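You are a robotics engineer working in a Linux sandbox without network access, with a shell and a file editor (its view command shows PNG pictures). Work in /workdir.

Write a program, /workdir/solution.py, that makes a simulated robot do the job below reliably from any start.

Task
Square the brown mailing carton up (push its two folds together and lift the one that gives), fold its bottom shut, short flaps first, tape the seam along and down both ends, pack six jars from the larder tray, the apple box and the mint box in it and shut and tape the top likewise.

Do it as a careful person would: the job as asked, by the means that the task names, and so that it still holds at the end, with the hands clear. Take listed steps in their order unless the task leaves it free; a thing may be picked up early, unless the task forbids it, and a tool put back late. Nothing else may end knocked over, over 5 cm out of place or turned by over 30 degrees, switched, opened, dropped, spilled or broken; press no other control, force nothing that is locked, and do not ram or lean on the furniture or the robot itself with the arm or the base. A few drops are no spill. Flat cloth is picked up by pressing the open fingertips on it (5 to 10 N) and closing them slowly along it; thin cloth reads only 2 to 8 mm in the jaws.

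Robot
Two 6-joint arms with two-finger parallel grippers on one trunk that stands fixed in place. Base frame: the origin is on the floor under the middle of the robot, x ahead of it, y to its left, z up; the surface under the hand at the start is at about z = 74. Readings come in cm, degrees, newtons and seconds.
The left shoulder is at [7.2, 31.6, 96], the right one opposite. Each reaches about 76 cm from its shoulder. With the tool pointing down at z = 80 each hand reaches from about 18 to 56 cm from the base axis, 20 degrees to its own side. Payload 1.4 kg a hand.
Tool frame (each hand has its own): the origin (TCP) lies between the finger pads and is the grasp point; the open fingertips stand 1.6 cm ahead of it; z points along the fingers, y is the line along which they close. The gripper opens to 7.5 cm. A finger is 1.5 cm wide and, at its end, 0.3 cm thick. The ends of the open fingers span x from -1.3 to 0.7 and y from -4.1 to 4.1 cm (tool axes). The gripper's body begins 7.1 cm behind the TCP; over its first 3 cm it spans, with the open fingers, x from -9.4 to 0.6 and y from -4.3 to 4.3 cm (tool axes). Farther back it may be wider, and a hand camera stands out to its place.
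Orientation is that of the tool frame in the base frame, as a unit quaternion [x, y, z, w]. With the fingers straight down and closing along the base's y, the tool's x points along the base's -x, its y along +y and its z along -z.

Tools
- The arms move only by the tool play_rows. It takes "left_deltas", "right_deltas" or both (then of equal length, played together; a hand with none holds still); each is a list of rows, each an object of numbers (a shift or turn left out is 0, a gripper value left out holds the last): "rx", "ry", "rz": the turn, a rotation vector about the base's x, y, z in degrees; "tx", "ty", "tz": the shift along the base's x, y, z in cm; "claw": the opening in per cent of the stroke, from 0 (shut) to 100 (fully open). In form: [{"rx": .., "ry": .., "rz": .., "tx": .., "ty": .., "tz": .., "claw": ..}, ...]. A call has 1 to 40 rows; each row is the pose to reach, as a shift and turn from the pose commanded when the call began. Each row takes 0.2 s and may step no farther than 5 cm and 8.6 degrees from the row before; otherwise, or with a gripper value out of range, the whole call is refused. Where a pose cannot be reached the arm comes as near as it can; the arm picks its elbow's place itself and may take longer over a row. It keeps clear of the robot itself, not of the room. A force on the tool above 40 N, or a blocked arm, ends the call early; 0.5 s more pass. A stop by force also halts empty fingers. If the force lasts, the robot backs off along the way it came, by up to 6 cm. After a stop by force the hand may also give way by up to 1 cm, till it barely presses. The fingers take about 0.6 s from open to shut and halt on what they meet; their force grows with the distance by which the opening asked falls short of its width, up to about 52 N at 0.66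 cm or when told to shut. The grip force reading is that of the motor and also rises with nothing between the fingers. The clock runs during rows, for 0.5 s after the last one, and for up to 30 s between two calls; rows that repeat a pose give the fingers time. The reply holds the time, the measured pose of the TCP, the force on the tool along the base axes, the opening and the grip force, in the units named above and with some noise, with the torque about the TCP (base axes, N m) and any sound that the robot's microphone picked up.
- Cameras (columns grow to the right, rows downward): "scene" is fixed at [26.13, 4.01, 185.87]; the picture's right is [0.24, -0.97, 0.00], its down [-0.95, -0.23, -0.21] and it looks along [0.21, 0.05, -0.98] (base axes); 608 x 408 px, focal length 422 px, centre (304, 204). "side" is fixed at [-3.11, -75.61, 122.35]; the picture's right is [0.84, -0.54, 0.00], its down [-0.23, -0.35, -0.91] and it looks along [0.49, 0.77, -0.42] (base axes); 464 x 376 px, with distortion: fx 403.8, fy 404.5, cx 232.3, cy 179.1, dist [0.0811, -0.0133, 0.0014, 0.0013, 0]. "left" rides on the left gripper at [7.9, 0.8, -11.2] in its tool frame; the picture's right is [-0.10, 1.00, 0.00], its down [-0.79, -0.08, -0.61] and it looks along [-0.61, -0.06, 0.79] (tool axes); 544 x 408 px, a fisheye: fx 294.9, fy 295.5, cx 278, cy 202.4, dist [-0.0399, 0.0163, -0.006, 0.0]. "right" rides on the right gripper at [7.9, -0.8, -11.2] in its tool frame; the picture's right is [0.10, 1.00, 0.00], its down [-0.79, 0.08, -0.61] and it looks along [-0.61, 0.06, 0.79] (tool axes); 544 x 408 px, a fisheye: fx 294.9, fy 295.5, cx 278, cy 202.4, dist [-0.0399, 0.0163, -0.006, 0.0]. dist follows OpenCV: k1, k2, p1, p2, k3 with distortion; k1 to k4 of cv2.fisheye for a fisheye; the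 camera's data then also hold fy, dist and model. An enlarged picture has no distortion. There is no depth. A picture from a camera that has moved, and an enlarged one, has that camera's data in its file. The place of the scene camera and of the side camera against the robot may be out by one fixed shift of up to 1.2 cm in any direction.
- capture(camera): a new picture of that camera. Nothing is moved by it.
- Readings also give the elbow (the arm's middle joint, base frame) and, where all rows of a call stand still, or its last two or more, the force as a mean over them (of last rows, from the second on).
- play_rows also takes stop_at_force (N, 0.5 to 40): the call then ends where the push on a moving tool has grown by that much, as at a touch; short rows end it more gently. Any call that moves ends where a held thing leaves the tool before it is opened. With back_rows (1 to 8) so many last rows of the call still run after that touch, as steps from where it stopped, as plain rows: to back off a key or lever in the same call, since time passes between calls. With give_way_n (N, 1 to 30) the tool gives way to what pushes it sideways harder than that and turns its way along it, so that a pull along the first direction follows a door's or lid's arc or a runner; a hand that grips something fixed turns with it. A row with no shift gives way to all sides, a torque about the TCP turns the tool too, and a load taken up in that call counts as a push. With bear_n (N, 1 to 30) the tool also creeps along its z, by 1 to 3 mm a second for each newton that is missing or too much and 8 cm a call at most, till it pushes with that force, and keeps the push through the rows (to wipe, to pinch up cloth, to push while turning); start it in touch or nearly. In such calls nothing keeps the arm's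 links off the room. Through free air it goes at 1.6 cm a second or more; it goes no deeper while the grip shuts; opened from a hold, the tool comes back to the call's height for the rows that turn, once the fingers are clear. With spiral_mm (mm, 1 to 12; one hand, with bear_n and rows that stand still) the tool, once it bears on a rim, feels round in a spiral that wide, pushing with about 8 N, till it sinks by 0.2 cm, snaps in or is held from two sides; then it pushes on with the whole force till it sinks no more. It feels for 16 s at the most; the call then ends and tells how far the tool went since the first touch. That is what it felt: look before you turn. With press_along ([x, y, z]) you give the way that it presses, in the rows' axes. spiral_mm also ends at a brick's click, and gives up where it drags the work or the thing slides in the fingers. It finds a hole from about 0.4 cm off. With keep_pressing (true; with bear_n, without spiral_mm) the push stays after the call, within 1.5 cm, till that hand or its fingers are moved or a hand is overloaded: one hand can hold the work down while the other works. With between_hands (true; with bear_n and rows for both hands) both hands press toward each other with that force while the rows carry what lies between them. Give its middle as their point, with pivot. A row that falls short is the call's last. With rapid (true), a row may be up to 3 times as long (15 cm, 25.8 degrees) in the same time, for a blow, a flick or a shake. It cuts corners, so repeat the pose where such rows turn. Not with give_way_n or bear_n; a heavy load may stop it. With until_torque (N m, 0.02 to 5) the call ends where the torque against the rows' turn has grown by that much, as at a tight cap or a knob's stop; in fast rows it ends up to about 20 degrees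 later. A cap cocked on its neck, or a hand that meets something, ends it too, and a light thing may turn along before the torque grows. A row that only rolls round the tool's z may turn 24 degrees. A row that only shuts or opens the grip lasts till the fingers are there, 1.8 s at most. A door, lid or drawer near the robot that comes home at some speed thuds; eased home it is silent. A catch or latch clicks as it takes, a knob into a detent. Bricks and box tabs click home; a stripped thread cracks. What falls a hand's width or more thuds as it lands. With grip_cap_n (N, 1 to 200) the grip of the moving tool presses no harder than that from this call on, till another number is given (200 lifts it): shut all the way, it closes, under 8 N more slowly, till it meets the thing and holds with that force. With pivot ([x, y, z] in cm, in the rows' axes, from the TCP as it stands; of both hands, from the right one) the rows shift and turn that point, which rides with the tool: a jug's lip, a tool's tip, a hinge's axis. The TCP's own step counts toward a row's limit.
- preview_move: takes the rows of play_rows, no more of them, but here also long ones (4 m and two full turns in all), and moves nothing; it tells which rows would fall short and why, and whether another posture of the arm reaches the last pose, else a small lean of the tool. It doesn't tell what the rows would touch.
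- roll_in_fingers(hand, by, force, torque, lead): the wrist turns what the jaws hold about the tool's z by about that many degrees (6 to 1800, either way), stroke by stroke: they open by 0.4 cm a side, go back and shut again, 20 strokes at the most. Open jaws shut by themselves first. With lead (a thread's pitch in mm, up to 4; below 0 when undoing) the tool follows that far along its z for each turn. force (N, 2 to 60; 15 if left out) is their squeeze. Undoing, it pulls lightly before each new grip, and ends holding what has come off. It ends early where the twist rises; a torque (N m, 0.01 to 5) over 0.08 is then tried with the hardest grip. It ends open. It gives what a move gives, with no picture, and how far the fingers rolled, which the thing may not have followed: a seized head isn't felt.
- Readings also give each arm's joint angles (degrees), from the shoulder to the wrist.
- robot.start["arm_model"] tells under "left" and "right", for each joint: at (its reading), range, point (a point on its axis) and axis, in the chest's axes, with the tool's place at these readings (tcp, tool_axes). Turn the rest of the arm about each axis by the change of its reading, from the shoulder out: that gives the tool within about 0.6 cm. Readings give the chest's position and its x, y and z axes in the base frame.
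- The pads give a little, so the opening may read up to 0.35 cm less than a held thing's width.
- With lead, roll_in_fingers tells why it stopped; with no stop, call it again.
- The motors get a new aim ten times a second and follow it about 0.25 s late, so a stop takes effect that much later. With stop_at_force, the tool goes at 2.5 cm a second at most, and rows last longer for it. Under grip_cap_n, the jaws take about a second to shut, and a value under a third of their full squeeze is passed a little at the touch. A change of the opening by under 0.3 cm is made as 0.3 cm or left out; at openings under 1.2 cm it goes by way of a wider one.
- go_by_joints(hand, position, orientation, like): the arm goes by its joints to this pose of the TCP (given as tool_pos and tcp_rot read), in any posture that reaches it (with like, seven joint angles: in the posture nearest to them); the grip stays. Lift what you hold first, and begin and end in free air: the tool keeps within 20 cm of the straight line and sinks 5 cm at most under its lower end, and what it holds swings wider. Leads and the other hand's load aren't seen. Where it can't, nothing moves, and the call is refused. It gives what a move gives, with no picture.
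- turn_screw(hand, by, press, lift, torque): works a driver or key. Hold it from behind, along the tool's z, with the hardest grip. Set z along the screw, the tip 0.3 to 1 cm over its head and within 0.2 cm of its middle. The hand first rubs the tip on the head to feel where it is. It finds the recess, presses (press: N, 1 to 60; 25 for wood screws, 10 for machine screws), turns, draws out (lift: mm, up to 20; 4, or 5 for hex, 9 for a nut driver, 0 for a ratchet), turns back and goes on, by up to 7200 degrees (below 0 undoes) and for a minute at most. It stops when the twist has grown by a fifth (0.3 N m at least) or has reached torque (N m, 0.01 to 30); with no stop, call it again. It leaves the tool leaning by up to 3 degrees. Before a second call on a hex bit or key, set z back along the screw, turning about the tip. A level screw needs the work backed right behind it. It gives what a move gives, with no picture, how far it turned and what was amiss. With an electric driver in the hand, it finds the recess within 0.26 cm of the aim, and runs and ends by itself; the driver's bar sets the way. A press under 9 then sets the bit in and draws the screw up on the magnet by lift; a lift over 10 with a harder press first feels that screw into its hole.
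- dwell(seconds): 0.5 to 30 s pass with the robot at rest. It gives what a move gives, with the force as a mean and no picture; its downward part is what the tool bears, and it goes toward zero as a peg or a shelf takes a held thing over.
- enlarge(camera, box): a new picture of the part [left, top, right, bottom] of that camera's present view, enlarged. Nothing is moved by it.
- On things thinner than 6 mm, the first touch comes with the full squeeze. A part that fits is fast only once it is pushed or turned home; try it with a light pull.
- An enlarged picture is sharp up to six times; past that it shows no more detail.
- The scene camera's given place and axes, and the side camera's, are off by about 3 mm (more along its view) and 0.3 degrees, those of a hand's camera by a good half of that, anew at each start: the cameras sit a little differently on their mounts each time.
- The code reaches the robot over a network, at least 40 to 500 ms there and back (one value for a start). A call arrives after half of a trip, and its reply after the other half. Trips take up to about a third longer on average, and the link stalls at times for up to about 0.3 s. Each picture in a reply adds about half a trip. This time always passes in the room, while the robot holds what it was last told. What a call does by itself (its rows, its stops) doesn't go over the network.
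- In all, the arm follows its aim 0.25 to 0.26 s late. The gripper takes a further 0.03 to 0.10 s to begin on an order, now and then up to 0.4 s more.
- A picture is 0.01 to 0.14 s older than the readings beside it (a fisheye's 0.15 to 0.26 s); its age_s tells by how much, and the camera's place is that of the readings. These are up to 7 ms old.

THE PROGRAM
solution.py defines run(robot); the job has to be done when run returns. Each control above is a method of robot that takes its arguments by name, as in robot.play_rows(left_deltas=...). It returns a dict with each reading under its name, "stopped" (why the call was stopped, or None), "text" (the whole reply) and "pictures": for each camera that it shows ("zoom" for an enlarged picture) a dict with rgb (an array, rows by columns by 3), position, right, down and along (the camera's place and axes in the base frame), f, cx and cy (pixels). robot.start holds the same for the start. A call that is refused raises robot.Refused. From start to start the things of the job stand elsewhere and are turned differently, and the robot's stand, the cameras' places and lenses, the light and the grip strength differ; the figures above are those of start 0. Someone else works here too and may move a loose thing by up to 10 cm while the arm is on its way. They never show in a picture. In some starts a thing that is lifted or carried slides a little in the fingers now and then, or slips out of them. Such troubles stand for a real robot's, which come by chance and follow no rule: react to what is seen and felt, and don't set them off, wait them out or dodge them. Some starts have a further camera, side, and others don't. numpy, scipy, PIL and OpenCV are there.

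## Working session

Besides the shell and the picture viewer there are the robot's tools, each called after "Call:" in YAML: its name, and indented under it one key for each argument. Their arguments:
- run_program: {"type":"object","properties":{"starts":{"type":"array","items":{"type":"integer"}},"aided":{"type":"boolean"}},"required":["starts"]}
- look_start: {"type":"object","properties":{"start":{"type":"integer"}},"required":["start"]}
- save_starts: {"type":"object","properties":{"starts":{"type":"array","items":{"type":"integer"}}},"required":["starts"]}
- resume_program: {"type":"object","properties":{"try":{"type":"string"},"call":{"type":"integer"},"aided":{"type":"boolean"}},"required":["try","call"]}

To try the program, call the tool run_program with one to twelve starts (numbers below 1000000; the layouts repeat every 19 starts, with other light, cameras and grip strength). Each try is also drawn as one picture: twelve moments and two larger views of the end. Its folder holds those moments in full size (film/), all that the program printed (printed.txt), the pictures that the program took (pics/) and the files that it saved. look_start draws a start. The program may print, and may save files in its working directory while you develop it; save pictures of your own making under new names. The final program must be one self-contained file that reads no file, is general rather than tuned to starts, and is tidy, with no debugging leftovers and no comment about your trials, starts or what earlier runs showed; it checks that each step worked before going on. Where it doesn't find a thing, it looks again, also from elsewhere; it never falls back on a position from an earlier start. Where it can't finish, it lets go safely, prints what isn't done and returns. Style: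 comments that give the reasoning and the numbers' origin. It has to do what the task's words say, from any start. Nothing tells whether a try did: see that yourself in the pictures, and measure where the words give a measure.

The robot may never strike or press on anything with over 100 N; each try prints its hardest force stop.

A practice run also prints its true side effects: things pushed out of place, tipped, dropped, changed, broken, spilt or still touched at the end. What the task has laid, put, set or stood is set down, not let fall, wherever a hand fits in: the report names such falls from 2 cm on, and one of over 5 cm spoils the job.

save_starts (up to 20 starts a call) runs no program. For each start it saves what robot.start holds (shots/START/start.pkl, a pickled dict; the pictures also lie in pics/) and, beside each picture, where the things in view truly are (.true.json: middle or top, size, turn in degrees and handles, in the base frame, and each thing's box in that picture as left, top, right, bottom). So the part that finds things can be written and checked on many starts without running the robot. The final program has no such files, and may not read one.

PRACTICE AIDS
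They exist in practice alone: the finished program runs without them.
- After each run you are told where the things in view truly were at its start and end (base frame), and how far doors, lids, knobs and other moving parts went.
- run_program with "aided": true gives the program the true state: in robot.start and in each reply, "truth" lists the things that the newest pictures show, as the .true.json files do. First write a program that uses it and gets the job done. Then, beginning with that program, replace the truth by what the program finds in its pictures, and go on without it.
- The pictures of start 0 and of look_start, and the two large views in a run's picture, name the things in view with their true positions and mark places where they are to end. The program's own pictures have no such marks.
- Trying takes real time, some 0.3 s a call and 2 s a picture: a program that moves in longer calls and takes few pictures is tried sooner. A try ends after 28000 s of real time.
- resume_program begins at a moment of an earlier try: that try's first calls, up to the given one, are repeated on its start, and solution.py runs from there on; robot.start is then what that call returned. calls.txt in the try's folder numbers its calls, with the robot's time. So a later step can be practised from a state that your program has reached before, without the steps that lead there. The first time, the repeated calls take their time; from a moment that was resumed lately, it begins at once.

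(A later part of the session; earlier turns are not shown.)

```bash
cd /workdir && cat src/a_base.py src/b_robot.py
```

```text
import collections
import functools
import itertools
import math
import re

import cv2
import numpy as np
from scipy import ndimage, optimize, spatial
from scipy.spatial.transform import Rotation

TABLE = 74.0
EX, EY, EZ = np.eye(3)
SIDES = ("left", "right")

# The carton, outside: long and short walls, their height, and the flaps (half a short wall).
LONG, WIDE, DEEP, FLAP, CARD = 22.0, 15.0, 9.6, 7.5, 0.35
FLAT_LONG, FLAT_WIDE = LONG + WIDE + 0.1, DEEP + 2 * FLAP + 0.2

STROKE = 7.5                      # the gripper's widest opening
TIP = np.array([-0.3, 0, 1.6])    # middle of the shut fingertips in the tool's frame


class Failed(Exception):
    """A step did not work and cannot be mended."""


# ------------------------------------------------------------------ geometry

def vec(*a):
    return np.array(a, float)


def unit(v):
    v = np.asarray(v, float)
    return v / np.linalg.norm(v)


def rot(axis, deg):
    return cv2.Rodrigues(unit(axis) * math.radians(deg))[0]


def rotvec(R):
    """Rotation vector in degrees."""
    return np.degrees(Rotation.from_matrix(R).as_rotvec())


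def from_rotvec(v):
    return cv2.Rodrigues(np.radians(v))[0]


def heading(v):
    return math.degrees(math.atan2(v[1], v[0]))


def level(deg):
    return vec(math.cos(math.radians(deg)), math.sin(math.radians(deg)), 0)


def wrap(a, period=360.0):
    return (a + period / 2) % period - period / 2


class Pose:
    """A rigid frame: origin p and axes R (columns)."""

    def __init__(self, p=(0, 0, 0), R=None):
        self.p = np.array(p, float)
        self.R = np.eye(3) if R is None else np.array(R, float)

    def __matmul__(self, other):
        return Pose(self.p + self.R @ other.p, self.R @ other.R)

    def __call__(self, *pts):
        pts = np.array(pts[0] if len(pts) == 1 else pts, float)
        return pts @ self.R.T + self.p

    def inv(self):
        return Pose(-self.R.T @ self.p, self.R.T)

    def shifted(self, v):
        return Pose(self.p + v, self.R)

    def turned(self, axis, deg, about=None):
        about = self.p if about is None else about
        Q = rot(axis, deg)
        return Pose(about + Q @ (self.p - about), Q @ self.R)

    def toward(self, other, t):
        return Pose(self.p + t * (other.p - self.p), from_rotvec(t * rotvec(other.R @ self.R.T)) @ self.R)

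    def gap(self, other):
        """Distance (cm) and angle (degrees) to another pose."""
        return np.linalg.norm(other.p - self.p), np.linalg.norm(rotvec(other.R @ self.R.T))


def tool_axes(z, x):
    """Tool axes with the fingers along z and the camera side as near to x as can be."""
    z = unit(z)
    x = unit(np.asarray(x, float) - z * np.dot(x, z))
    return np.column_stack([x, np.cross(z, x), z])


def down(yaw=0.0, lean=0.0, toward=None):
    """Fingers down, the camera behind them as seen along the heading yaw; lean tips them toward that or another heading."""
    return rot(level(90 + (yaw if toward is None else toward)), -lean) @ rot(EZ, yaw) @ np.diag([-1.0, 1.0, -1.0])


# ---------------------------------------------------------------- kinematics
# Link lengths as robot.start["arm_model"] gives them with the arm turned to its zero posture.
SHOULDER_Z, SHOULDER_OUT, UPPER = 96.0, 2.0, 26.4
FORE, FORE_BEND = math.hypot(24.5, 6.0), math.degrees(math.atan2(6.0, 24.5))
WRIST, WRIST_TO_TCP = 7.4, vec(4.4, 0, 16.63)
# A straight elbow may snap over to its other side and stay there, so it is always kept bent by 8 degrees.
REACH = math.sqrt(UPPER ** 2 + FORE ** 2 + 2 * UPPER * FORE * math.cos(math.radians(8)))
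LIMITS = np.array([[-148, 173], [-88, 118], [FORE_BEND + 6, 175], [-88, 88], [2, 178], [-118, 118]], float)


def hand_sign(side):
    return 1.0 if side == "left" else -1.0


def arm_frames(side, q):
    """Shoulder, elbow, wrist-pitch and wrist-centre points and the tool's pose at the joint angles q."""
    s = hand_sign(side)
    R = rot(EZ, -s * q[0])
    shoulder = vec(6, 30 * s, SHOULDER_Z) + R @ vec(SHOULDER_OUT, 0, 0)
    R = R @ rot(EY, q[1])
    elbow = shoulder + R @ vec(0, 0, UPPER)
    R = R @ rot(EY, q[2] - 90)
    pitch = elbow + R @ vec(24.5, 0, 6.0)
    R = R @ rot(EY, q[3])
    centre = pitch + R @ vec(WRIST, 0, 0)
    R = R @ rot(EZ, s * (q[4] - 90)) @ rot(EX, -s * q[5]) @ rot(EY, 90)
    return shoulder, elbow, pitch, centre, Pose(centre + R @ WRIST_TO_TCP, R)


def solve_arm(side, pose):
    """Joint angles for a tool pose and their least room (degrees) to a limit; the room is negative out of reach."""
    s = hand_sign(side)
    w = pose.p - pose.R @ WRIST_TO_TCP - vec(6, 30 * s, SHOULDER_Z)
    yaw = heading(w)
    R = rot(EZ, -yaw) @ pose.R
    z = R[:, 2]
    tilt = math.degrees(math.atan2(-z[2], z[0]))
    if tilt < -120:
        tilt += 360
    swing = math.degrees(math.asin(np.clip(z[1], -1, 1)))
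    x = (rot(EY, tilt) @ rot(EZ, swing)).T @ R[:, 0]
    roll = math.degrees(math.atan2(x[1], -x[2]))
    r = math.hypot(w[0], w[1]) - SHOULDER_OUT - WRIST * math.cos(math.radians(tilt))
    h = w[2] + WRIST * math.sin(math.radians(tilt))
    d = math.hypot(r, h)
    short = max(d - REACH, 0.0)
    d = min(max(d, 2.0), REACH)
    inner = math.degrees(math.acos((UPPER ** 2 + FORE ** 2 - d * d) / (2 * UPPER * FORE)))
    lift = math.degrees(math.atan2(r, h) - math.acos((UPPER ** 2 + d * d - FORE ** 2) / (2 * UPPER * d)))
    bend = 180 - inner + FORE_BEND
    q = vec(-s * yaw, lift, bend, tilt - lift - bend + 90, 90 + s * swing, -s * roll)
    # A nearly straight elbow is a limit too: 12 degrees from straight is counted as none to spare.
    room = min(np.min(q - LIMITS[:, 0]), np.min(LIMITS[:, 1] - q), 168 - inner - 10 * short)
    return q, room


def glide(side, a, b):
    """Poses along the straight line between two postures; unlike a straight line of the tool it meets no joint limit."""
    qa, qb = solve_arm(side, a)[0], solve_arm(side, b)[0]
    distance, angle = a.gap(b)
    n = math.ceil(max(np.abs(qb - qa).max() / 7.5, distance / 3.8, angle / 7.5, 0.1))
    return [arm_frames(side, qa + k / n * (qb - qa))[-1] for k in range(1, n)] + [b]


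def eased(side, pose, about=None, room=6):
    """The pose, with the fingers tipped away from the shoulder as far as it takes to reach it."""
    across = level(90 + heading(pose.p - vec(6, 30 * hand_sign(side), 0)))
    poses = [pose.turned(across, -lean, about) for lean in range(0, 61, 4)]
    return max(poses, key=lambda p: min(solve_arm(side, p)[1], room))


# -------------------------------------------------------------------- shapes

def chain(a, b, radius):
    """Balls (rows of x, y, z, radius) along a line."""
    n = 2 + int(np.linalg.norm(np.subtract(b, a)) / max(radius, 1.0))
    return np.column_stack([np.linspace(a, b, n), np.full(n, radius)])


@functools.lru_cache(64)
def hand_shape(gap):
    """The gripper as balls in the tool's frame, as measured in side views; gap is its opening."""
    parts = [chain((-4.4, 0, -10), (-4.4, 0, -15), 2.9), chain((-4.4, 0, -17), (-4.4, 0, -17), 4.2),
             chain((-1.6, 0, -13.1), (7, 0, -13.1), 0.9), chain((8.5, -1, -12.6), (8.5, 1, -12.6), 1.6)]
    for s in (-1, 1):
        for z, back, thick in ((1.5, -0.5, 0.2), (0.7, -1.3, 0.35), (-0.3, -2.2, 0.5), (-1.5, -3.4, 0.8),
                               (-2.8, -4.9, 1.25), (-4.0, -6.4, 1.7)):
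            y, r = s * (gap + thick) / 2, thick / 2
            parts.append(chain((0.6 - r, y, z), (back + r, y, z), r))
        parts.append(chain((-8.5, s * (gap / 2 + 1.15), -5.9), (-0.6, s * (gap / 2 + 1.15), -5.9), 1.15))
        parts += [chain((-8.5, s * y, -8.0), (-0.3, s * y, -8.0), 0.9) for y in (1.1, 3.4)]
    return np.vstack(parts)


def arm_shape(side, pose):
    """The links from the shoulder to the wrist as balls, as measured in pictures; the forearm is cranked at the elbow."""
    q = solve_arm(side, pose)[0]
    shoulder, elbow, pitch, centre, _ = arm_frames(side, q)
    across = level(90 - hand_sign(side) * q[0])
    crank = pitch - 19 * rot(across, FORE_BEND) @ unit(pitch - elbow)
    motor = np.cross(unit(centre - pitch), across)
    return np.vstack([chain(shoulder, elbow, 3.6), chain(crank, pitch, 3.5), chain(pitch, centre + 3 * motor, 3.4),
                      chain(centre + 3 * motor, centre + 6 * motor, 3.4)]
                     + [chain(elbow + s * across, crank + s * across, 3.2) for s in (-2, 2)])


def lattice(low, high, pitch=2.0):
    """Points that fill a box, as balls of no size."""
    axes = [np.linspace(a, b, 1 + math.ceil((b - a) / pitch)) for a, b in zip(low, high)]
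    return np.array(list(itertools.product(*axes, [0.0])))


def placed(pose, balls):
    return np.column_stack([pose(balls[:, :3]), balls[:, 3]])


class Block:
    """A box-shaped obstacle."""

    def __init__(self, pose, size):
        self.pose, self.half = pose, np.array(size, float) / 2

    def distance(self, balls):
        d = np.abs(self.pose.inv()(balls[:, :3])) - self.half
        return np.min(np.linalg.norm(np.maximum(d, 0), axis=1) + np.minimum(d.max(1), 0) - balls[:, 3])


class Balls:
    """An obstacle made of balls."""

    def __init__(self, balls):
        self.balls = balls

    def distance(self, balls):
        return np.min(spatial.distance.cdist(self.balls[:, :3], balls[:, :3]) - self.balls[:, 3:] - balls[:, 3])


# ------------------------------------------------------------------- cameras

class View:
    """One picture with the data of its camera."""

    def __init__(self, pic):
        self.rgb = np.asarray(pic["rgb"])
        self.pose = Pose(pic["position"], Rotation.from_matrix(
            np.column_stack([pic["right"], pic["down"], pic["along"]])).as_matrix())
        self.f = vec(pic["f"], pic.get("fy", pic["f"]))
        self.c = vec(pic["cx"], pic["cy"])
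        self.model = pic.get("model")
        self.dist = np.array(pic.get("dist", np.zeros(5)), float)

    def _bend(self, n):
        r2 = np.sum(n * n, -1, keepdims=True)
        k = self.dist
        if self.model == "fisheye":
            r = np.sqrt(r2) + 1e-9
            t = np.arctan(r)
            return n / r * t * (1 + t * t * (k[0] + t * t * (k[1] + t * t * (k[2] + t * t * k[3]))))
        if self.model:
            x, y = n[..., :1], n[..., 1:]
            skew = np.concatenate([2 * k[2] * x * y + k[3] * (r2 + 2 * x * x),
                                   k[2] * (r2 + 2 * y * y) + 2 * k[3] * x * y], -1)
            return n * (1 + r2 * (k[0] + r2 * (k[1] + r2 * k[4]))) + skew
        return n

    def pixel(self, pts):
        """Pixel (column, row; whole numbers at pixel middles) of base-frame points."""
        c = (np.asarray(pts, float) - self.pose.p) @ self.pose.R
        return self._bend(c[..., :2] / np.maximum(c[..., 2:], 1e-3)) * self.f + self.c - 0.5

    def ray(self, px):
        want = (np.asarray(px, float) + 0.5 - self.c) / self.f
        n = want
        if self.model == "fisheye":
            k, d = self.dist, np.linalg.norm(want, axis=-1, keepdims=True) + 1e-9
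            t = d
            for _ in range(8):
                t = d / (1 + t * t * (k[0] + t * t * (k[1] + t * t * (k[2] + t * t * k[3]))))
            n = want / d * np.tan(np.minimum(t, 1.55))
        elif self.model:
            for _ in range(8):
                n = n + want - self._bend(n)
        return np.concatenate([n, np.ones_like(n[..., :1])], -1) @ self.pose.R.T

    def at_height(self, px, z):
        d = self.ray(px)
        return self.pose.p + d * ((z - self.pose.p[2]) / d[..., 2])[..., None]


# -------------------------------------------------------------------- motion

class ArmModel:
    """Where a tool truly is at given joint readings.

    Its 14 numbers: six joint offsets, the shift and the tilt of the arm's foot, and the shift of the camera on its mount.
    """
    USUAL = np.r_[0, 0.4, np.zeros(8), -0.9, np.zeros(3)]
    SPREAD = np.r_[0.4, 0.4, 0.5, 2.5, 2.0, 2.5, 1.5, 1.5, 0.4, 0.3, 0.3, 0.18, 0.18, 0.18]
    SOFT = vec(0.19, 0.19, 0.22, 5.4, 5.6, 6.0)         # degrees that a motor lags its aim for each N m
    GIVE = vec(0.04, 0.025, 0.07, 0.34, 0.51, 0.5)      # degrees that a joint yields behind its motor for each N m
    WEIGHTS = (11.8, 9.8, 6.9, 8.8)                     # N: upper arm, forearm, wrist, hand

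    def __init__(self, side, numbers=None):
        self.side = side
        self.numbers = self.USUAL.copy() if numbers is None else numbers
        foot, tilt = vec(6, 30 * hand_sign(side), 92), from_rotvec([*self.numbers[9:11], 0])
        self.foot = Pose(foot - tilt @ foot + self.numbers[6:9], tilt)
        self.mount = Pose(self.numbers[11:14])

    def torques(self, q, forces=()):
        """Joint torques (N m) of the arm's own weight, and of outside forces given as (point on the tool, force)."""
        shoulder, elbow, pitch, centre, tool = arm_frames(self.side, q)
        s = hand_sign(self.side)
        across = level(90 - s * q[0])
        origins = np.array([vec(6, 30 * s, 0), shoulder, elbow, pitch, centre, centre])
        axes = np.array([-s * EZ, across, across, across, s * np.cross(unit(centre - pitch), across), -s * tool.R[:, 2]])

        def of(point, force):
            return np.sum(np.cross(point - origins, force) * axes, 1) / 100

        middles = [(shoulder + elbow) / 2, (elbow + pitch) / 2, (pitch + centre) / 2, centre + 7 * tool.R[:, 2]]
        own = sum(of(p, -w * EZ) * (np.arange(6) <= k + 1) for k, (p, w) in enumerate(zip(middles, self.WEIGHTS)))
        return own, sum((of(tool(p), f) for p, f in forces), np.zeros(6))

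    def true_pose(self, q, read, lag=0.0):
        """The motors' lag behind their aim tells the outside torques, and so how far the joints yield to them."""
        bent = q + self.numbers[:6] + self.GIVE * (self.torques(q)[0] - lag / self.SOFT)
        return self.foot @ arm_frames(self.side, bent)[-1] @ arm_frames(self.side, q)[-1].inv() @ read

    def joints_for(self, pose, forces=()):
        """The motors' aim that brings the tool to a true pose against outside forces."""
        q = solve_arm(self.side, self.foot.inv() @ pose)[0]
        own, outside = self.torques(q, forces)
        return q - self.numbers[:6] - self.GIVE * (own + outside) - self.SOFT * outside


class Arm:
    """One arm: aim and at are true poses, told and read are the same in the motors' terms.

    It bears a load (point on the tool, weight) and pushes with a force at its contact point.
    """

    def __init__(self, side, reply):
        self.side, self.model, self.told = side, ArmModel(side), None
        self.contact, self.push, self.adrift = TIP, np.zeros(3), False
        self.carry()
        self.take(reply)
        self.aim, self.claw = self.at, 100.0

    def carry(self, balls=np.zeros((0, 4)), point=np.zeros(3), weight=0.0):
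        self.held, self.load = balls, (point, weight)

    def shape(self, pose=None, claw=None):
        """The arm, the hand and what it holds as balls."""
        pose = pose or self.aim
        gap = self.gap if len(self.held) else STROKE * (self.claw if claw is None else claw) / 100
        return np.vstack([placed(pose, hand_shape(round(gap, 1))), placed(pose, self.held), arm_shape(self.side, pose)])

    def take(self, reply):
        s = self.side
        self.q = np.delete(np.array(reply[s + "_joint angles"], float), 2)
        self.read = Pose(reply[s + "_tool_pos"], Rotation.from_quat(reply[s + "_tcp_rot"]).as_matrix())
        self.told = self.told or self.read
        self.lag = solve_arm(s, self.told)[0] - solve_arm(s, self.read)[0]
        self.at = self.model.true_pose(self.q, self.read, self.lag)
        self.force = np.array(reply[s + "_ft_force"], float)
        self.gap = float(reply[s + "_finger_gap"])
        self.grip = float(reply[s + "_finger_force"])

    def catch_up(self):
        """A stop leaves the motors' aim unknown by some millimetres; in free air they lag it only by the load."""
        self.lag = -self.model.SOFT * self.model.torques(self.q, [(self.load[0], -self.load[1] * EZ)])[1]
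        self.told = arm_frames(self.side, solve_arm(self.side, self.read)[0] + self.lag)[-1]
        self.at, self.adrift = self.model.true_pose(self.q, self.read, self.lag), False

    def refit(self, model):
        """Takes up a new model; the arm stays where it is."""
        self.model = model
        self.aim = self.at = model.true_pose(self.q, self.read, self.lag)

    def joints_for(self, pose, push):
        return self.model.joints_for(pose, [(self.load[0], -self.load[1] * EZ), (self.contact, -push)])

    def command(self, pose, push):
        return arm_frames(self.side, np.clip(self.joints_for(pose, push), LIMITS[:, 0] + 0.5, LIMITS[:, 1] - 0.5))[-1]

    def room(self, pose, push=np.zeros(3)):
        """Degrees to the nearest joint limit at this true pose."""
        q = self.joints_for(pose, push)
        return min(solve_arm(self.side, self.model.foot.inv() @ pose)[1], np.min(q - LIMITS[:, 0]), np.min(LIMITS[:, 1] - q))


class Rig:
    """The robot, driven by true poses in the scene camera's frame."""

    def __init__(self, robot):
        self.robot = robot
        self.arms = {s: Arm(s, robot.start) for s in SIDES}
        self.left, self.right = self.arms["left"], self.arms["right"]
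        self.obstacles = {"bench": Block(Pose((50, 0, TABLE - 20)), (200, 300, 40)),
                          "stand": Block(Pose((0, 0, 80)), (32, 86, 8))}
        self.scene_drop, self.wood, self.heard = 0.0, {}, ""
        self.scene = View(robot.start["pictures"]["scene"])

    def call(self, name, **args):
        reply = getattr(self.robot, name)(**args)
        if "left_tool_pos" in reply:
            for arm in self.arms.values():
                if reply["stopped"]:
                    arm.told, arm.adrift = None, True
                arm.take(reply)
        self.heard += " ".join(re.findall(r"heard:(.*)", reply.get("text", "")))
        return reply

    def play(self, tracks, slides=False, **options):
        """Plays equally long lists of (pose, claw, push), one a hand; tells why it stopped early, if it did.

        A flap that slides between the fingers is reported as a lost thing; with slides, the rows then go on.
        """
        sides = list(tracks)
        todo = list(zip(*tracks.values()))
        while todo:
            # Any stop takes the push off both hands, so the idle one is told its place again.
            for side, arm in self.arms.items():
                if side not in sides and arm.push.any() and arm.told is arm.read:
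                    sides, todo = sides + [side], [e + ((arm.aim, arm.claw, arm.push),) for e in todo]
            last, rows = [self.arms[s].told for s in sides], []
            for i, entries in enumerate(todo):
                told = [self.arms[s].command(pose, push) for s, (pose, _, push) in zip(sides, entries)]
                # Pushes and loads lengthen the motors' steps: split those that pass a row's limits.
                n = math.ceil(max(max(d / 4.9, a / 8.5, 0.01) for d, a in (p.gap(t) for p, t in zip(last, told))))
                if rows and len(rows) + n > 40:
                    break
                rows += [([p.toward(t, (k + 1) / n) for p, t in zip(last, told)], i) for k in range(n)]
                last = told
            args, done = dict(options), rows[-1][1]
            for k, side in enumerate(sides):
                arm = self.arms[side]
                deltas = [np.r_[t[k].p - arm.told.p, rotvec(t[k].R @ arm.told.R.T), todo[i][k][1]] for t, i in rows]
                args[side + "_deltas"] = [dict(zip(("tx", "ty", "tz", "rx", "ry", "rz", "claw"), map(float, d))) for d in deltas]
                arm.told, (arm.aim, arm.claw, arm.push) = last[k], todo[done][k]
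            stopped = self.call("play_rows", **args)["stopped"]
            if stopped and slides and "left the tool" in stopped:
                row = re.search(r"row (\d+)", stopped)
                done = rows[min(int(row.group(1)), len(rows)) - 1][1] if row else 0
                todo = todo[done + 1:] or (todo[-1:] if len(todo) > 1 else [])
            elif stopped:
                for side in tracks:
                    self.arms[side].aim, self.arms[side].push = self.arms[side].at, np.zeros(3)
                return stopped
            else:
                todo = todo[done + 1:]
        return None

    def move(self, left=None, right=None, claw=None, push=None, step=3.0, turn=7.0, rows=1, hold=0, **options):
        """Straight moves through a pose or a list of poses; two hands pass their n-th poses together.

        claw and push are one value or one for each side; a push grows over the first leg.
        """
        goals = {s: g if isinstance(g, list) else [g] for s, g in zip(SIDES, (left, right)) if g is not None}
        legs = max(len(g) for g in goals.values())
        claws, pushes = ({s: v.get(s) if isinstance(v, dict) else v for s in goals} for v in (claw, push))
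        tracks = {s: [] for s in goals}
        last = {s: self.arms[s].aim for s in goals}
        for k in range(legs):
            nxt = {s: g[min(k, len(g) - 1)] for s, g in goals.items()}
            gaps = [last[s].gap(nxt[s]) for s in goals]
            n = max(rows, math.ceil(max(max(d / step, a / turn) for d, a in gaps)))
            for s in goals:
                arm = self.arms[s]
                c = arm.claw if claws[s] is None else claws[s]
                f = arm.push if pushes[s] is None else pushes[s] * np.ones(3)
                tracks[s] += [(last[s].toward(nxt[s], t), c, f + (arm.push - f) * (1 - t) * (k == 0))
                              for t in np.arange(1, n + 1) / n]
            last = nxt
        for track in tracks.values():
            track += track[-1:] * hold
        return self.play(tracks, **options)

    def clearance(self, side, pose, claw=None, ignore=()):
        """How far an arm at this pose would be from the nearest thing, the other arm included."""
        balls = self.arms[side].shape(pose, claw)
        other = Balls(self.arms["right" if side == "left" else "left"].shape())
        return min(o.distance(balls) for name, o in [*self.obstacles.items(), ("arm", other)] if name not in ignore)

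    def travel(self, side, goal, claw=None, margin=2.5):
        """Brings a hand to a pose through free air, rising or drawing back at either end as far as is needed."""
        arm = self.arms[side]
        start, claw = arm.aim, arm.claw if claw is None else claw
        wide = max(claw, arm.claw)
        ends = [(p, self.clearance(side, p, wide)) for p in (start, goal)]

        def ways_out(p):
            raised = [eased(side, p.shifted(h * EZ)) for h in (4, 9, 15, 22)]
            return [p] + [r for r in raised + [p.shifted(-d * p.R[:, 2]) for d in (5, 10)] if solve_arm(side, r)[1] > 2]

        @functools.lru_cache(None)
        def spare(a, b):
            # Near its ends a path cannot keep more distance than the ends themselves do.
            return min(self.clearance(side, p, wide) + 0.2 - min(margin, *(c + 0.2 * p.gap(e)[0] for e, c in ends))
                       for p in glide(side, a, b))

        high = eased(side, Pose((30, 38 * hand_sign(side), 104), down(0, 20)))
        routes = [[start, *[p for p in vias if p not in (None, start, goal)], goal]
                  for vias in itertools.product(ways_out(start), (None, high), ways_out(goal))]
        routes.sort(key=lambda r: sum(a.gap(b)[0] for a, b in zip(r, r[1:])))
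        route = next((r for r in routes if all(spare(a, b) >= 0 for a, b in zip(r, r[1:]))), None)
        if route is None:
            route = max(routes, key=lambda r: min(spare(a, b) for a, b in zip(r, r[1:])))
            if min(spare(a, b) for a, b in zip(route, route[1:])) < 0.5 - margin:
                raise Failed("the %s arm has no free way" % side)
        path = [p for a, b in zip(route, route[1:]) for p in glide(side, a, b)]
        stopped = self.play({side: [(p, claw, np.zeros(3)) for p in path + path[-1:]]})
        if arm.adrift and not stopped:
            arm.catch_up()
        return stopped

    def feel(self, poses, way=-EZ, most=1.5):
        """Feels for a surface that the hands should meet at these poses; tells how much sooner each one met it."""
        found = {}
        for depth in np.arange(0.2, most, 0.3):
            self.move(**{s: p.shifted(depth * way) for s, p in poses.items() if s not in found}, step=0.5)
            for side, pose in poses.items():
                arm = self.arms[side]
                if side not in found and -arm.force @ way > 6:    # friction alone reads up to 4 N
                    found[side] = (pose(arm.contact) - arm.at(arm.contact)) @ way
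            if len(found) == len(poses):
                break
        return found

    def _placed(self, camera, picture):
        view = View(picture)
        view.wood = self.wood.get(camera)
        if camera in SIDES:
            arm = self.arms[camera]
            view.pose = arm.at @ arm.model.mount @ arm.read.inv() @ view.pose
        elif camera == "scene":
            view.pose = view.pose.shifted(-self.scene_drop * EZ)
        return view

    def look(self, camera="scene"):
        return self._placed(camera, self.call("capture", camera=camera)["pictures"][camera])

    def zoom(self, camera, box):
        reply = self.call("enlarge", camera=camera, box=[int(round(b)) for b in box])
        return self._placed(camera, reply["pictures"]["zoom"])

    def close_up(self, point, half):
        """An enlarged scene picture that shows at least half cm round the point."""
        size = vec(*self.scene.rgb.shape[1::-1])
        reach = half * self.scene.f[0] / ((point - self.scene.pose.p) @ self.scene.pose.R[:, 2])
        reach = size * min(reach / size[1], 0.5)
        middle = np.clip(self.scene.pixel(point), reach, size - reach)
        return self.zoom("scene", [*(middle - reach), *(middle + reach)])
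```

```bash
cd /workdir && cat src/c_see.py src/c_things.py src/d_calib.py
```

```text
# ---------------------------------------------------------------- perception

def blur(a, sigma):
    return cv2.GaussianBlur(a, (0, 0), sigma)


def disc(radius):
    n = 2 * max(1, int(round(radius))) + 1
    return cv2.getStructuringElement(cv2.MORPH_ELLIPSE, (n, n))


def pick(image, px, mode=cv2.INTER_LINEAR):
    """The image's values at an array of pixels of any shape."""
    flat = np.ascontiguousarray(px, np.float32).reshape(-1, 2)
    n = len(flat)
    flat = np.pad(flat, ((0, -n % 1024), (0, 0))).reshape(-1, 1024, 2)
    out = cv2.remap(image, flat, None, mode)
    return out.reshape((-1,) + image.shape[2:])[:n].reshape(px.shape[:-1] + image.shape[2:])


def sample(view, pts, mask=None):
    """Colours of base-frame points in a view, and which of them it shows."""
    px = view.pixel(pts)
    if mask is None:
        mask = np.pad(np.ones(np.subtract(view.rgb.shape[:2], 4), np.uint8), 2)
    seen = (pick(mask, px, cv2.INTER_NEAREST) > 0) & ((pts - view.pose.p) @ view.pose.R[:, 2] > 1)
    return pick(view.rgb, px).astype(np.float32), seen


def grid(frame, xs, ys, res):
    """Points of a frame's x-y plane laid out as a map: x up, y to the left."""
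    X, Y = np.meshgrid(np.arange(xs[1], xs[0], -res), np.arange(ys[1], ys[0], -res), indexing="ij")
    return frame(np.stack([X, Y, np.zeros_like(X)], -1))


class BenchMap(View):
    """Enlarged scene pictures joined into one that looks straight down from the scene camera's place."""
    RES = 0.15
    XS, YS = (12.0, 88.0), (-72.0, 68.0)

    def __init__(self, tiles):
        self.points = grid(Pose((0, 0, TABLE)), self.XS, self.YS, self.RES)
        total, weight = 0.0, 0.0
        for tile in tiles:
            colours, seen = sample(tile, self.points)
            w = cv2.distanceTransform(seen.astype(np.uint8), cv2.DIST_L2, 3)
            total, weight = total + colours * w[..., None], weight + w
        self.seen = weight > 0
        eye = tiles[0].pose.p
        View.__init__(self, dict(
            rgb=(total / np.maximum(weight, 1e-3)[..., None]).round().astype(np.uint8), position=eye,
            right=-EY, down=-EX, along=-EZ, f=(eye[2] - TABLE) / self.RES,
            cx=(self.YS[1] - eye[1]) / self.RES + 0.5, cy=(self.XS[1] - eye[0]) / self.RES + 0.5))


def map_bench(rig):
    """Covers the bench with enlarged scene pictures of about 0.13 cm a pixel."""
    scene = rig.look("scene")
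    height, width = scene.rgb.shape[:2]
    px = scene.pixel(grid(Pose((0, 0, TABLE)), (18, 80), (-64, 58), 3.0)).reshape(-1, 2)
    px = px[np.all((px > 0) & (px < (width, height)), axis=1)]
    size = np.minimum(1.0, 0.13 * scene.f[0] / (scene.pose.p[2] - TABLE)) * vec(width, height)
    low, high = px.min(0), px.max(0)
    steps = [np.linspace(low[k], max(low[k], high[k] - size[k]), 1 + math.ceil(max(0, high[k] - low[k] - size[k]) / (size[k] - 6)))
             for k in (0, 1)]
    tiles = []
    for u in steps[0]:
        for v in steps[1]:
            corner = np.minimum(vec(u, v), vec(width, height) - size)
            if np.all((px >= corner) & (px <= corner + size), axis=1).sum() > 3:
                tiles.append(rig.zoom("scene", [*corner, *(corner + size)]))
    return BenchMap(tiles)


def place(x, y, yaw, z=TABLE):
    return Pose((x, y, z), rot(EZ, yaw))


def log_colours(rgb):
    """Logarithms, so that a step between two colours is as strong in dim light as in bright."""
    return np.log(np.asarray(rgb, np.float32) + 8)


def find_flat_carton(bench):
    """The flat carton's frame (x toward its top flaps, y toward its left fold) by its outline, creases and two slots."""
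    res, best = 0.2, (-np.inf, None)

    def score_map(frame, half):
        pts = grid(frame, (-half, half), (-half - 6, half + 6), res)
        img = blur(log_colours(sample(bench, pts)[0]), 0.8)
        across, along = (np.minimum(np.linalg.norm(g, axis=-1), 0.06) for g in np.gradient(img, axis=(0, 1)))
        grey = img.mean(-1)
        slot = np.clip(np.minimum(np.roll(grey, 4, 1), np.roll(grey, -4, 1)) - grey, 0, 0.4)
        crease = np.clip(np.minimum(np.roll(grey, 4, 0), np.roll(grey, -4, 0)) - grey, -0.05, 0.08)

        def line(image, x, y, dx, dy):
            mean = cv2.blur(image, (max(1, round(dy / res)), max(1, round(dx / res))))
            return ndimage.shift(mean, (x / res, y / res), order=0)

        total = 0.0
        for s in (-1, 1):
            total = (total + np.log(0.01 + line(across, s * FLAT_WIDE / 2, 0, 0, FLAT_LONG - 2))
                     + np.log(0.01 + line(along, 0, s * FLAT_LONG / 2, FLAT_WIDE - 2, 0))
                     + np.log(0.03 + line(slot, s * 8.7, FLAT_LONG / 2 - WIDE - 0.1, 6, 0))
                     + np.log(0.07 + line(crease, s * DEEP / 2, 0, 0, FLAT_LONG - 2)))
        k = np.unravel_index(np.argmax(total), total.shape)
        return total[k], Pose(pts[k], frame.R)

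    for yaw in np.arange(-40, 40.1, 2.0):
        best = max(best, score_map(place(43, 0, yaw, TABLE + 1.1), 36), key=lambda b: b[0])
    rough = best[1]
    for turn in np.arange(-1.5, 1.6, 0.5):
        best = max(best, score_map(rough.turned(EZ, turn), 16), key=lambda b: b[0])
    return place(*best[1].p[:2], heading(best[1].R[:, 0])), best[0]


# Jars and boxes have their origin in the middle of their top; the gun has it at the front of its handle, x toward the roller.
JAR_RADIUS, JAR_HEIGHT, LID_HEIGHT, TRAY_FLOOR = 2.5, 6.6, 1.3, 0.4
BOX = vec(5.6, 3.4, 7.2)
GUN_Z, HUB, ROLLER, ROLLER_RADIUS = 2.9, vec(5.9, 2.5, 0), vec(16.45, -3.4, 0), 1.2


def drum(middle, radius, low, high):
    a = np.linspace(0, 2 * np.pi, 28, endpoint=False)
    return np.vstack([np.column_stack([radius * np.cos(a), radius * np.sin(a), np.full_like(a, z)]) for z in (low, high)]) + middle


def brick(low, high):
    return np.array(list(itertools.product(*(np.linspace(a, b, 3) for a, b in zip(low, high)))))


LID_SOLIDS = [drum((0, 0, 0), JAR_RADIUS - 0.1, -LID_HEIGHT, 0)]
BOX_SOLIDS = [brick(BOX * (-0.5, -0.5, -1), BOX * (0.5, 0.5, 0))]
GUN_SOLIDS = [drum(HUB, 3.75, 2.4, 2.5), np.vstack([brick((-13, -1.1, -0.8), (0, 1.1, 0.8)), brick((-13, -0.6, -1.3), (0, 0.6, 1.3))])]


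def tints(view):
    """Red over green and green over blue, as logarithms and counted from the colour that the bench has in this camera."""
    c = blur(log_colours(view.rgb), 0.7)
    return c[..., 0] - c[..., 1] - view.wood[0], c[..., 1] - c[..., 2] - view.wood[1]


def wood_tint(colours):
    c = log_colours(colours).reshape(-1, 3)
    return np.median(c[:, :2] - c[:, 1:], axis=0)


def likeness(view, colour):
    """From 0 to 1. Against the wood, red reads (0.6, -0.25), green (-0.5, 0.05), and lids and tape (0.2, 0.45)."""
    a, b = tints(view)
    margins = {"red": (a - b - 0.42, a - 0.2), "green": (-0.27 - a, b + 0.22), "gold": (1.3 * (b - 0.2), 0.3 - a + b)}[colour]
    return np.clip(0.5 + 2.5 * np.minimum(*margins), 0, 1)


def outline(view, points, n=48):
    """Evenly spread pixels on the outline of a convex solid, with the outward directions."""
    hull = cv2.convexHull(view.pixel(points).astype(np.float32))[:, 0]
    edges = np.roll(hull, -1, 0) - hull
    lengths = np.linalg.norm(edges, axis=1) + 1e-6
    ends = np.cumsum(lengths)
    along = (np.arange(n) + 0.5) / n * ends[-1]
    k = np.searchsorted(ends, along)
    way = edges[k] / lengths[k, None]
    return hull[k] + way * (along - ends[k] + lengths[k])[:, None], way[:, ::-1] * (1, -1)


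def cm_in_pixels(view, point):
    return view.f[0] / ((point - view.pose.p) @ view.pose.R[:, 2] if not view.model else np.linalg.norm(point - view.pose.p))


def outline_score(view, image, solids, pose, reach):
    """How much more of a colour lies just inside than just outside the solids' outlines (1 at best)."""
    px, out = (np.vstack(v) for v in zip(*(outline(view, pose(solid)) for solid in solids)))
    steps = reach * cm_in_pixels(view, pose.p) * vec(-1, -0.6, -0.25, 0.25, 0.6, 1)
    at = px + steps[:, None, None] * out
    values = ndimage.map_coordinates(image, [at[..., 1], at[..., 0]], order=1)
    return values[:3].mean() - values[3:].mean()


def nudged(pose, v):
    """The pose moved over the bench by v[:2] and turned by v[2] tenths of a radian."""
    return pose.shifted(vec(v[0], v[1], 0)).turned(EZ, 5.73 * v[2]) if len(v) > 2 else pose.shifted(vec(*v, 0))


def climb(score, pose, step, freedoms=3):
    """The best pose near this one, and its score."""
    first = np.vstack([np.zeros(freedoms), step * np.eye(freedoms)])
    best = optimize.minimize(lambda v: -score(nudged(pose, v)), first[0], method="Nelder-Mead",
                             options=dict(initial_simplex=first, xatol=0.04 * step, fatol=1e-3))
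    return nudged(pose, best.x), -best.fun


def fit_outline(view, image, solids, guesses, freedoms=3):
    wide, fine = (functools.partial(outline_score, view, image, solids, reach=r) for r in (1.0, 0.35))
    fits = [climb(fine, climb(wide, g, 0.7, freedoms)[0], 0.25, freedoms) for g in sorted(guesses, key=wide)[-3:]]
    return max(fits, key=lambda f: f[1])


def blobs(view, image, z, middle, half, radius):
    """Places at a height where a colour fills a disc of this radius, the fullest first."""
    res = 0.25
    pts = grid(Pose((*middle[:2], z)), (-half, half), (-half, half), res)
    ahead = (pts - view.pose.p) @ view.pose.R[:, 2] > 1
    flat = pick(image, view.pixel(pts)) * ahead
    kernel = disc(radius / res).astype(np.float32)
    filled = blur(cv2.filter2D(flat, -1, kernel / kernel.sum()), 3)
    found = []
    while filled.max() > 0.45 and len(found) < 24:
        k = np.unravel_index(filled.argmax(), filled.shape)
        found.append(pts[k])
        filled[np.linalg.norm(pts - pts[k], axis=-1) < max(2 * radius, 3.5)] = 0
    return found


def distinct(fits, least):
    """The poses of those fits that score well enough, the best first, each place once."""
    kept = []
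    for pose, score in sorted(fits, key=lambda f: -f[1]):
        if score > least and all(pose.gap(k)[0] > 3 for k in kept):
            kept.append(pose)
    return kept


def find_jars(view, middle, half, floor=TRAY_FLOOR):
    image = likeness(view, "gold")
    spots = blobs(view, image, TABLE + floor + JAR_HEIGHT, middle, half, 2.1)
    return distinct([fit_outline(view, image, LID_SOLIDS, [Pose(p)], 2) for p in spots], 0.4)


def find_boxes(view, colour, middle, half, floor=0.0, gun=None):
    image, fits = likeness(view, colour), []
    for solid in GUN_SOLIDS if gun else ():
        # The gun is as red as the apple box.
        grown = solid + 0.5 * np.sign(solid - solid.mean(0))
        cv2.fillConvexPoly(image, cv2.convexHull(np.clip(view.pixel(gun(grown)), -9999, 9999).astype(np.int32)), 0)
    for p in blobs(view, image, TABLE + floor + BOX[2], middle, half, 1.5):
        # The blob may be the top or a side, which shows nearer to the camera.
        away = unit(vec(*(p - view.pose.p)[:2], 0))
        guesses = [Pose(p + d * away, rot(EZ, yaw)) for d in (0, 1.5, 3) for yaw in range(0, 180, 15)]
        fits.append(fit_outline(view, image, BOX_SOLIDS, guesses))
    return distinct(fits, 0.36)


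def find_gun(view, middle, half):
    image = likeness(view, "red")
    fits = []
    for p in blobs(view, image, TABLE + GUN_Z + 2.5, middle, half, 3.3):
        guesses = [Pose(p - 2.5 * EZ, rot(EZ, yaw)) @ Pose(-HUB) for yaw in range(0, 360, 4)]
        fits.append(fit_outline(view, image, GUN_SOLIDS, guesses))
    return next(iter(distinct(fits, 0.42)), None)


def find_bench_edges(bench):
    """The x of the bench's front edge and the y of its right end: the floor is greyer than the wood."""
    wood = tints(bench)[1] > -0.14
    edges = []
    for axis, band in ((0, np.abs(bench.points[..., 1]) < 45), (1, np.abs(bench.points[..., 0] - 55) < 14)):
        votes = np.where(band & bench.seen, np.where(wood, 1.0, -1.0), 0.0).sum(1 - axis)
        edges.append(np.take(bench.points, np.argmax(np.cumsum(votes)), axis)[0, axis])
    return edges


# --------------------------------------------------------------- calibration

def grain(rgb, valid, sigma):
    """The wood's pattern without light and shade: a band pass, scaled to even contrast."""
    g, k = log_colours(rgb.mean(-1)), valid.astype(np.float32)
    d = (blur(g * k, sigma) / (blur(k, sigma) + 1e-4) - blur(g * k, 3 * sigma) / (blur(k, 3 * sigma) + 1e-4)) * k
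    return d / np.sqrt(blur(d * d, 5 * sigma) / (blur(k, 5 * sigma) + 1e-3) + 0.006 ** 2)


def beside_fingers(view):
    """Mask of a hand picture without the black gripper and the lens's dark corners."""
    dark = cv2.morphologyEx((view.rgb.max(-1) < 60).astype(np.uint8), cv2.MORPH_OPEN, np.ones((7, 7), np.uint8))
    mask = 1 - cv2.dilate(dark, np.ones((15, 15), np.uint8))
    mask[300:] = mask[:3] = mask[:, :3] = mask[:, -3:] = 0
    return mask


def locate_camera(bench, bare, view, pivot):
    """A hand camera's true pose, found by laying its picture of the bench over the map; None if they don't match."""
    res, first = bench.RES, view.pose
    col, row = bench.pixel(vec(*(first.p + 10 * first.R[:, 2])[:2], TABLE)).astype(int)
    part = (slice(max(row - 200, 0), row + 200), slice(max(col - 200, 0), col + 200))
    pts, rgb, known = bench.points[part], bench.rgb[part].astype(np.float32), bare[part]
    near = np.linalg.norm(pts[..., :2] - first.p[:2], axis=-1) < 1.3 * (first.p[2] - TABLE)
    mask = beside_fingers(view)

    # The error is mostly a turn about the fingertips: try each yaw, and let a shift stand in for the tilt.
    wood, best = np.pad(grain(rgb[::2, ::2], known[::2, ::2], 1.0), 14), (-np.inf, None)
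    for yaw in np.arange(-9, 9.1, 1.5):
        view.pose = first.turned(EZ, yaw, pivot)
        colours, seen = sample(view, pts[::2, ::2], mask)
        match = cv2.matchTemplate(wood, grain(colours, seen & near[::2, ::2], 1.0), cv2.TM_CCORR)
        shift = (14 - np.array(np.unravel_index(match.argmax(), match.shape))) * 2 * res
        best = max(best, (match.max(), view.pose.shifted(vec(*shift, 0))), key=lambda b: b[0])
    view.pose = best[1]

    # Gauss-Newton on all six freedoms; places that don't correlate (things, shadows) lose their weight.
    for sigma, skip, rounds in ((1.5, 2, 8), (1.0, 2, 6), (1.2, 1, 5)):
        p, k, n = pts[::skip, ::skip], known[::skip, ::skip], near[::skip, ::skip]
        a = grain(rgb[::skip, ::skip], k, sigma)
        for _ in range(rounds):
            colours, seen = sample(view, p, mask)
            b = grain(colours, seen & n & k, sigma)
            use = cv2.erode((seen & n & k).astype(np.uint8), np.ones((5, 5), np.uint8)) > 0
            alike = (blur(a * b, 8 * sigma) / np.sqrt(blur(a * a, 8 * sigma) * blur(b * b, 8 * sigma) + 1e-3))[use]
            if use.sum() < 1000:
                return None
            weight = np.clip(alike, 0, 1) ** 3 / (1 + (a - b)[use] ** 2)
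            slope = -np.stack(np.gradient((a + b) / 2), -1)[use] / (res * skip)
            ray = p[use] - view.pose.p
            normal = np.column_stack([slope, -(slope * ray[:, :2]).sum(1) / ray[:, 2]])
            J = np.hstack([normal, np.radians(np.cross(ray, normal))])
            change = 1.3 * np.linalg.solve(J.T @ (J * weight[:, None]) + np.eye(6), J.T @ (weight * (b - a)[use]))
            view.pose = Pose(view.pose.p + change[:3], from_rotvec(change[3:]) @ view.pose.R)
    good = (alike > 0.6).sum() > 8000 and np.abs(change).max() < 0.04
    return view.pose if good else None


def fit_arms(shots, nadir):
    """Both arms' models and the map's scale from (side, joints, read tool pose, read camera pose, true camera pose)."""
    def misfits(x):
        models = {s: ArmModel(s, ArmModel.USUAL + x[14 * k:14 * k + 14] * ArmModel.SPREAD) for k, s in enumerate(SIDES)}
        rows = []
        for side, q, read, camera, found in shots:
            guess = models[side].true_pose(q, read) @ models[side].mount @ read.inv() @ camera
            place_ = nadir + (1 + 0.006 * x[28]) * (guess.p - nadir)
            rows.append(np.r_[(found.p - place_) / 0.07, rotvec(found.R @ guess.R.T) / 0.15])
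        return models, np.array(rows)

    x = np.zeros(29)
    for loss in ("linear", "cauchy"):
        x = optimize.least_squares(lambda v: np.r_[misfits(v)[1].ravel(), v], x, loss=loss, f_scale=2.5, max_nfev=8).x
    models, rows = misfits(x)
    return models, 0.006 * x[28], np.sqrt((rows ** 2).mean(1))


# Looks for the left arm (the right one mirrors them): place, heading, lean, and turns about the tool's x and z.
CALIBRATION_LOOKS = (((38, 44, 96), 45, 15, 10, 0), ((52, 36, 94), -25, 25, -15, -20), ((54, 20, 93), 10, 15, 15, -35),
                     ((46, 16, 95), -45, 25, 0, 15), ((32, 18, 91), -10, 0, -15, -45), ((30, 30, 97), 0, 20, 20, 55),
                     ((44, 40, 92), 15, 5, -20, 50), ((28, 44, 93), 50, 5, 0, -40))


def calibrate(rig, bench, bare):
    """The motors' readings are some degrees off: measure both arms against the scene camera's map."""
    shots, wood = [], {s: [] for s in SIDES}
    for rise in (0.0, 2.5):
        for (x, y, z), yaw, lean, swing, roll in CALIBRATION_LOOKS:
            goals = {}
            for side in SIDES:
                s = hand_sign(side)
                goals[side] = Pose((x - rise, s * y, z + rise), down(s * yaw, lean) @ rot(EX, s * swing) @ rot(EZ, s * roll))
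            rig.move(**goals, step=4.5, turn=8.2, hold=1)
            for side, arm in rig.arms.items():
                view = rig.look(side)
                camera = arm.read @ (arm.at @ arm.model.mount).inv() @ view.pose
                found = locate_camera(bench, bare, view, arm.at.p)
                if found is not None:
                    shots.append((side, arm.q, arm.read, camera, found))
                    points = bench.points[bare][::40]
                    colours, seen = sample(view, points, beside_fingers(view))
                    wood[side].append(bench.wood + wood_tint(colours[seen]) - wood_tint(sample(bench, points[seen])[0]))
        models, scale, misfit = fit_arms(shots, vec(*bench.pose.p[:2], TABLE))
        good = [sum(shot[0] == side and m < 2.5 for shot, m in zip(shots, misfit)) for side in SIDES]
        if min(good) >= 4:
            break
    else:
        raise Failed("the hand cameras could not be matched with the scene camera")
    for side, arm in rig.arms.items():
        arm.refit(models[side])
        rig.wood[side] = np.median(wood[side], axis=0)
    # A map that came out too large was taken from lower down than the camera's data say.
    rig.scene_drop = (bench.pose.p[2] - TABLE) * scale / (1 + scale)
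    bench.pose = bench.pose.shifted(-rig.scene_drop * EZ)
```

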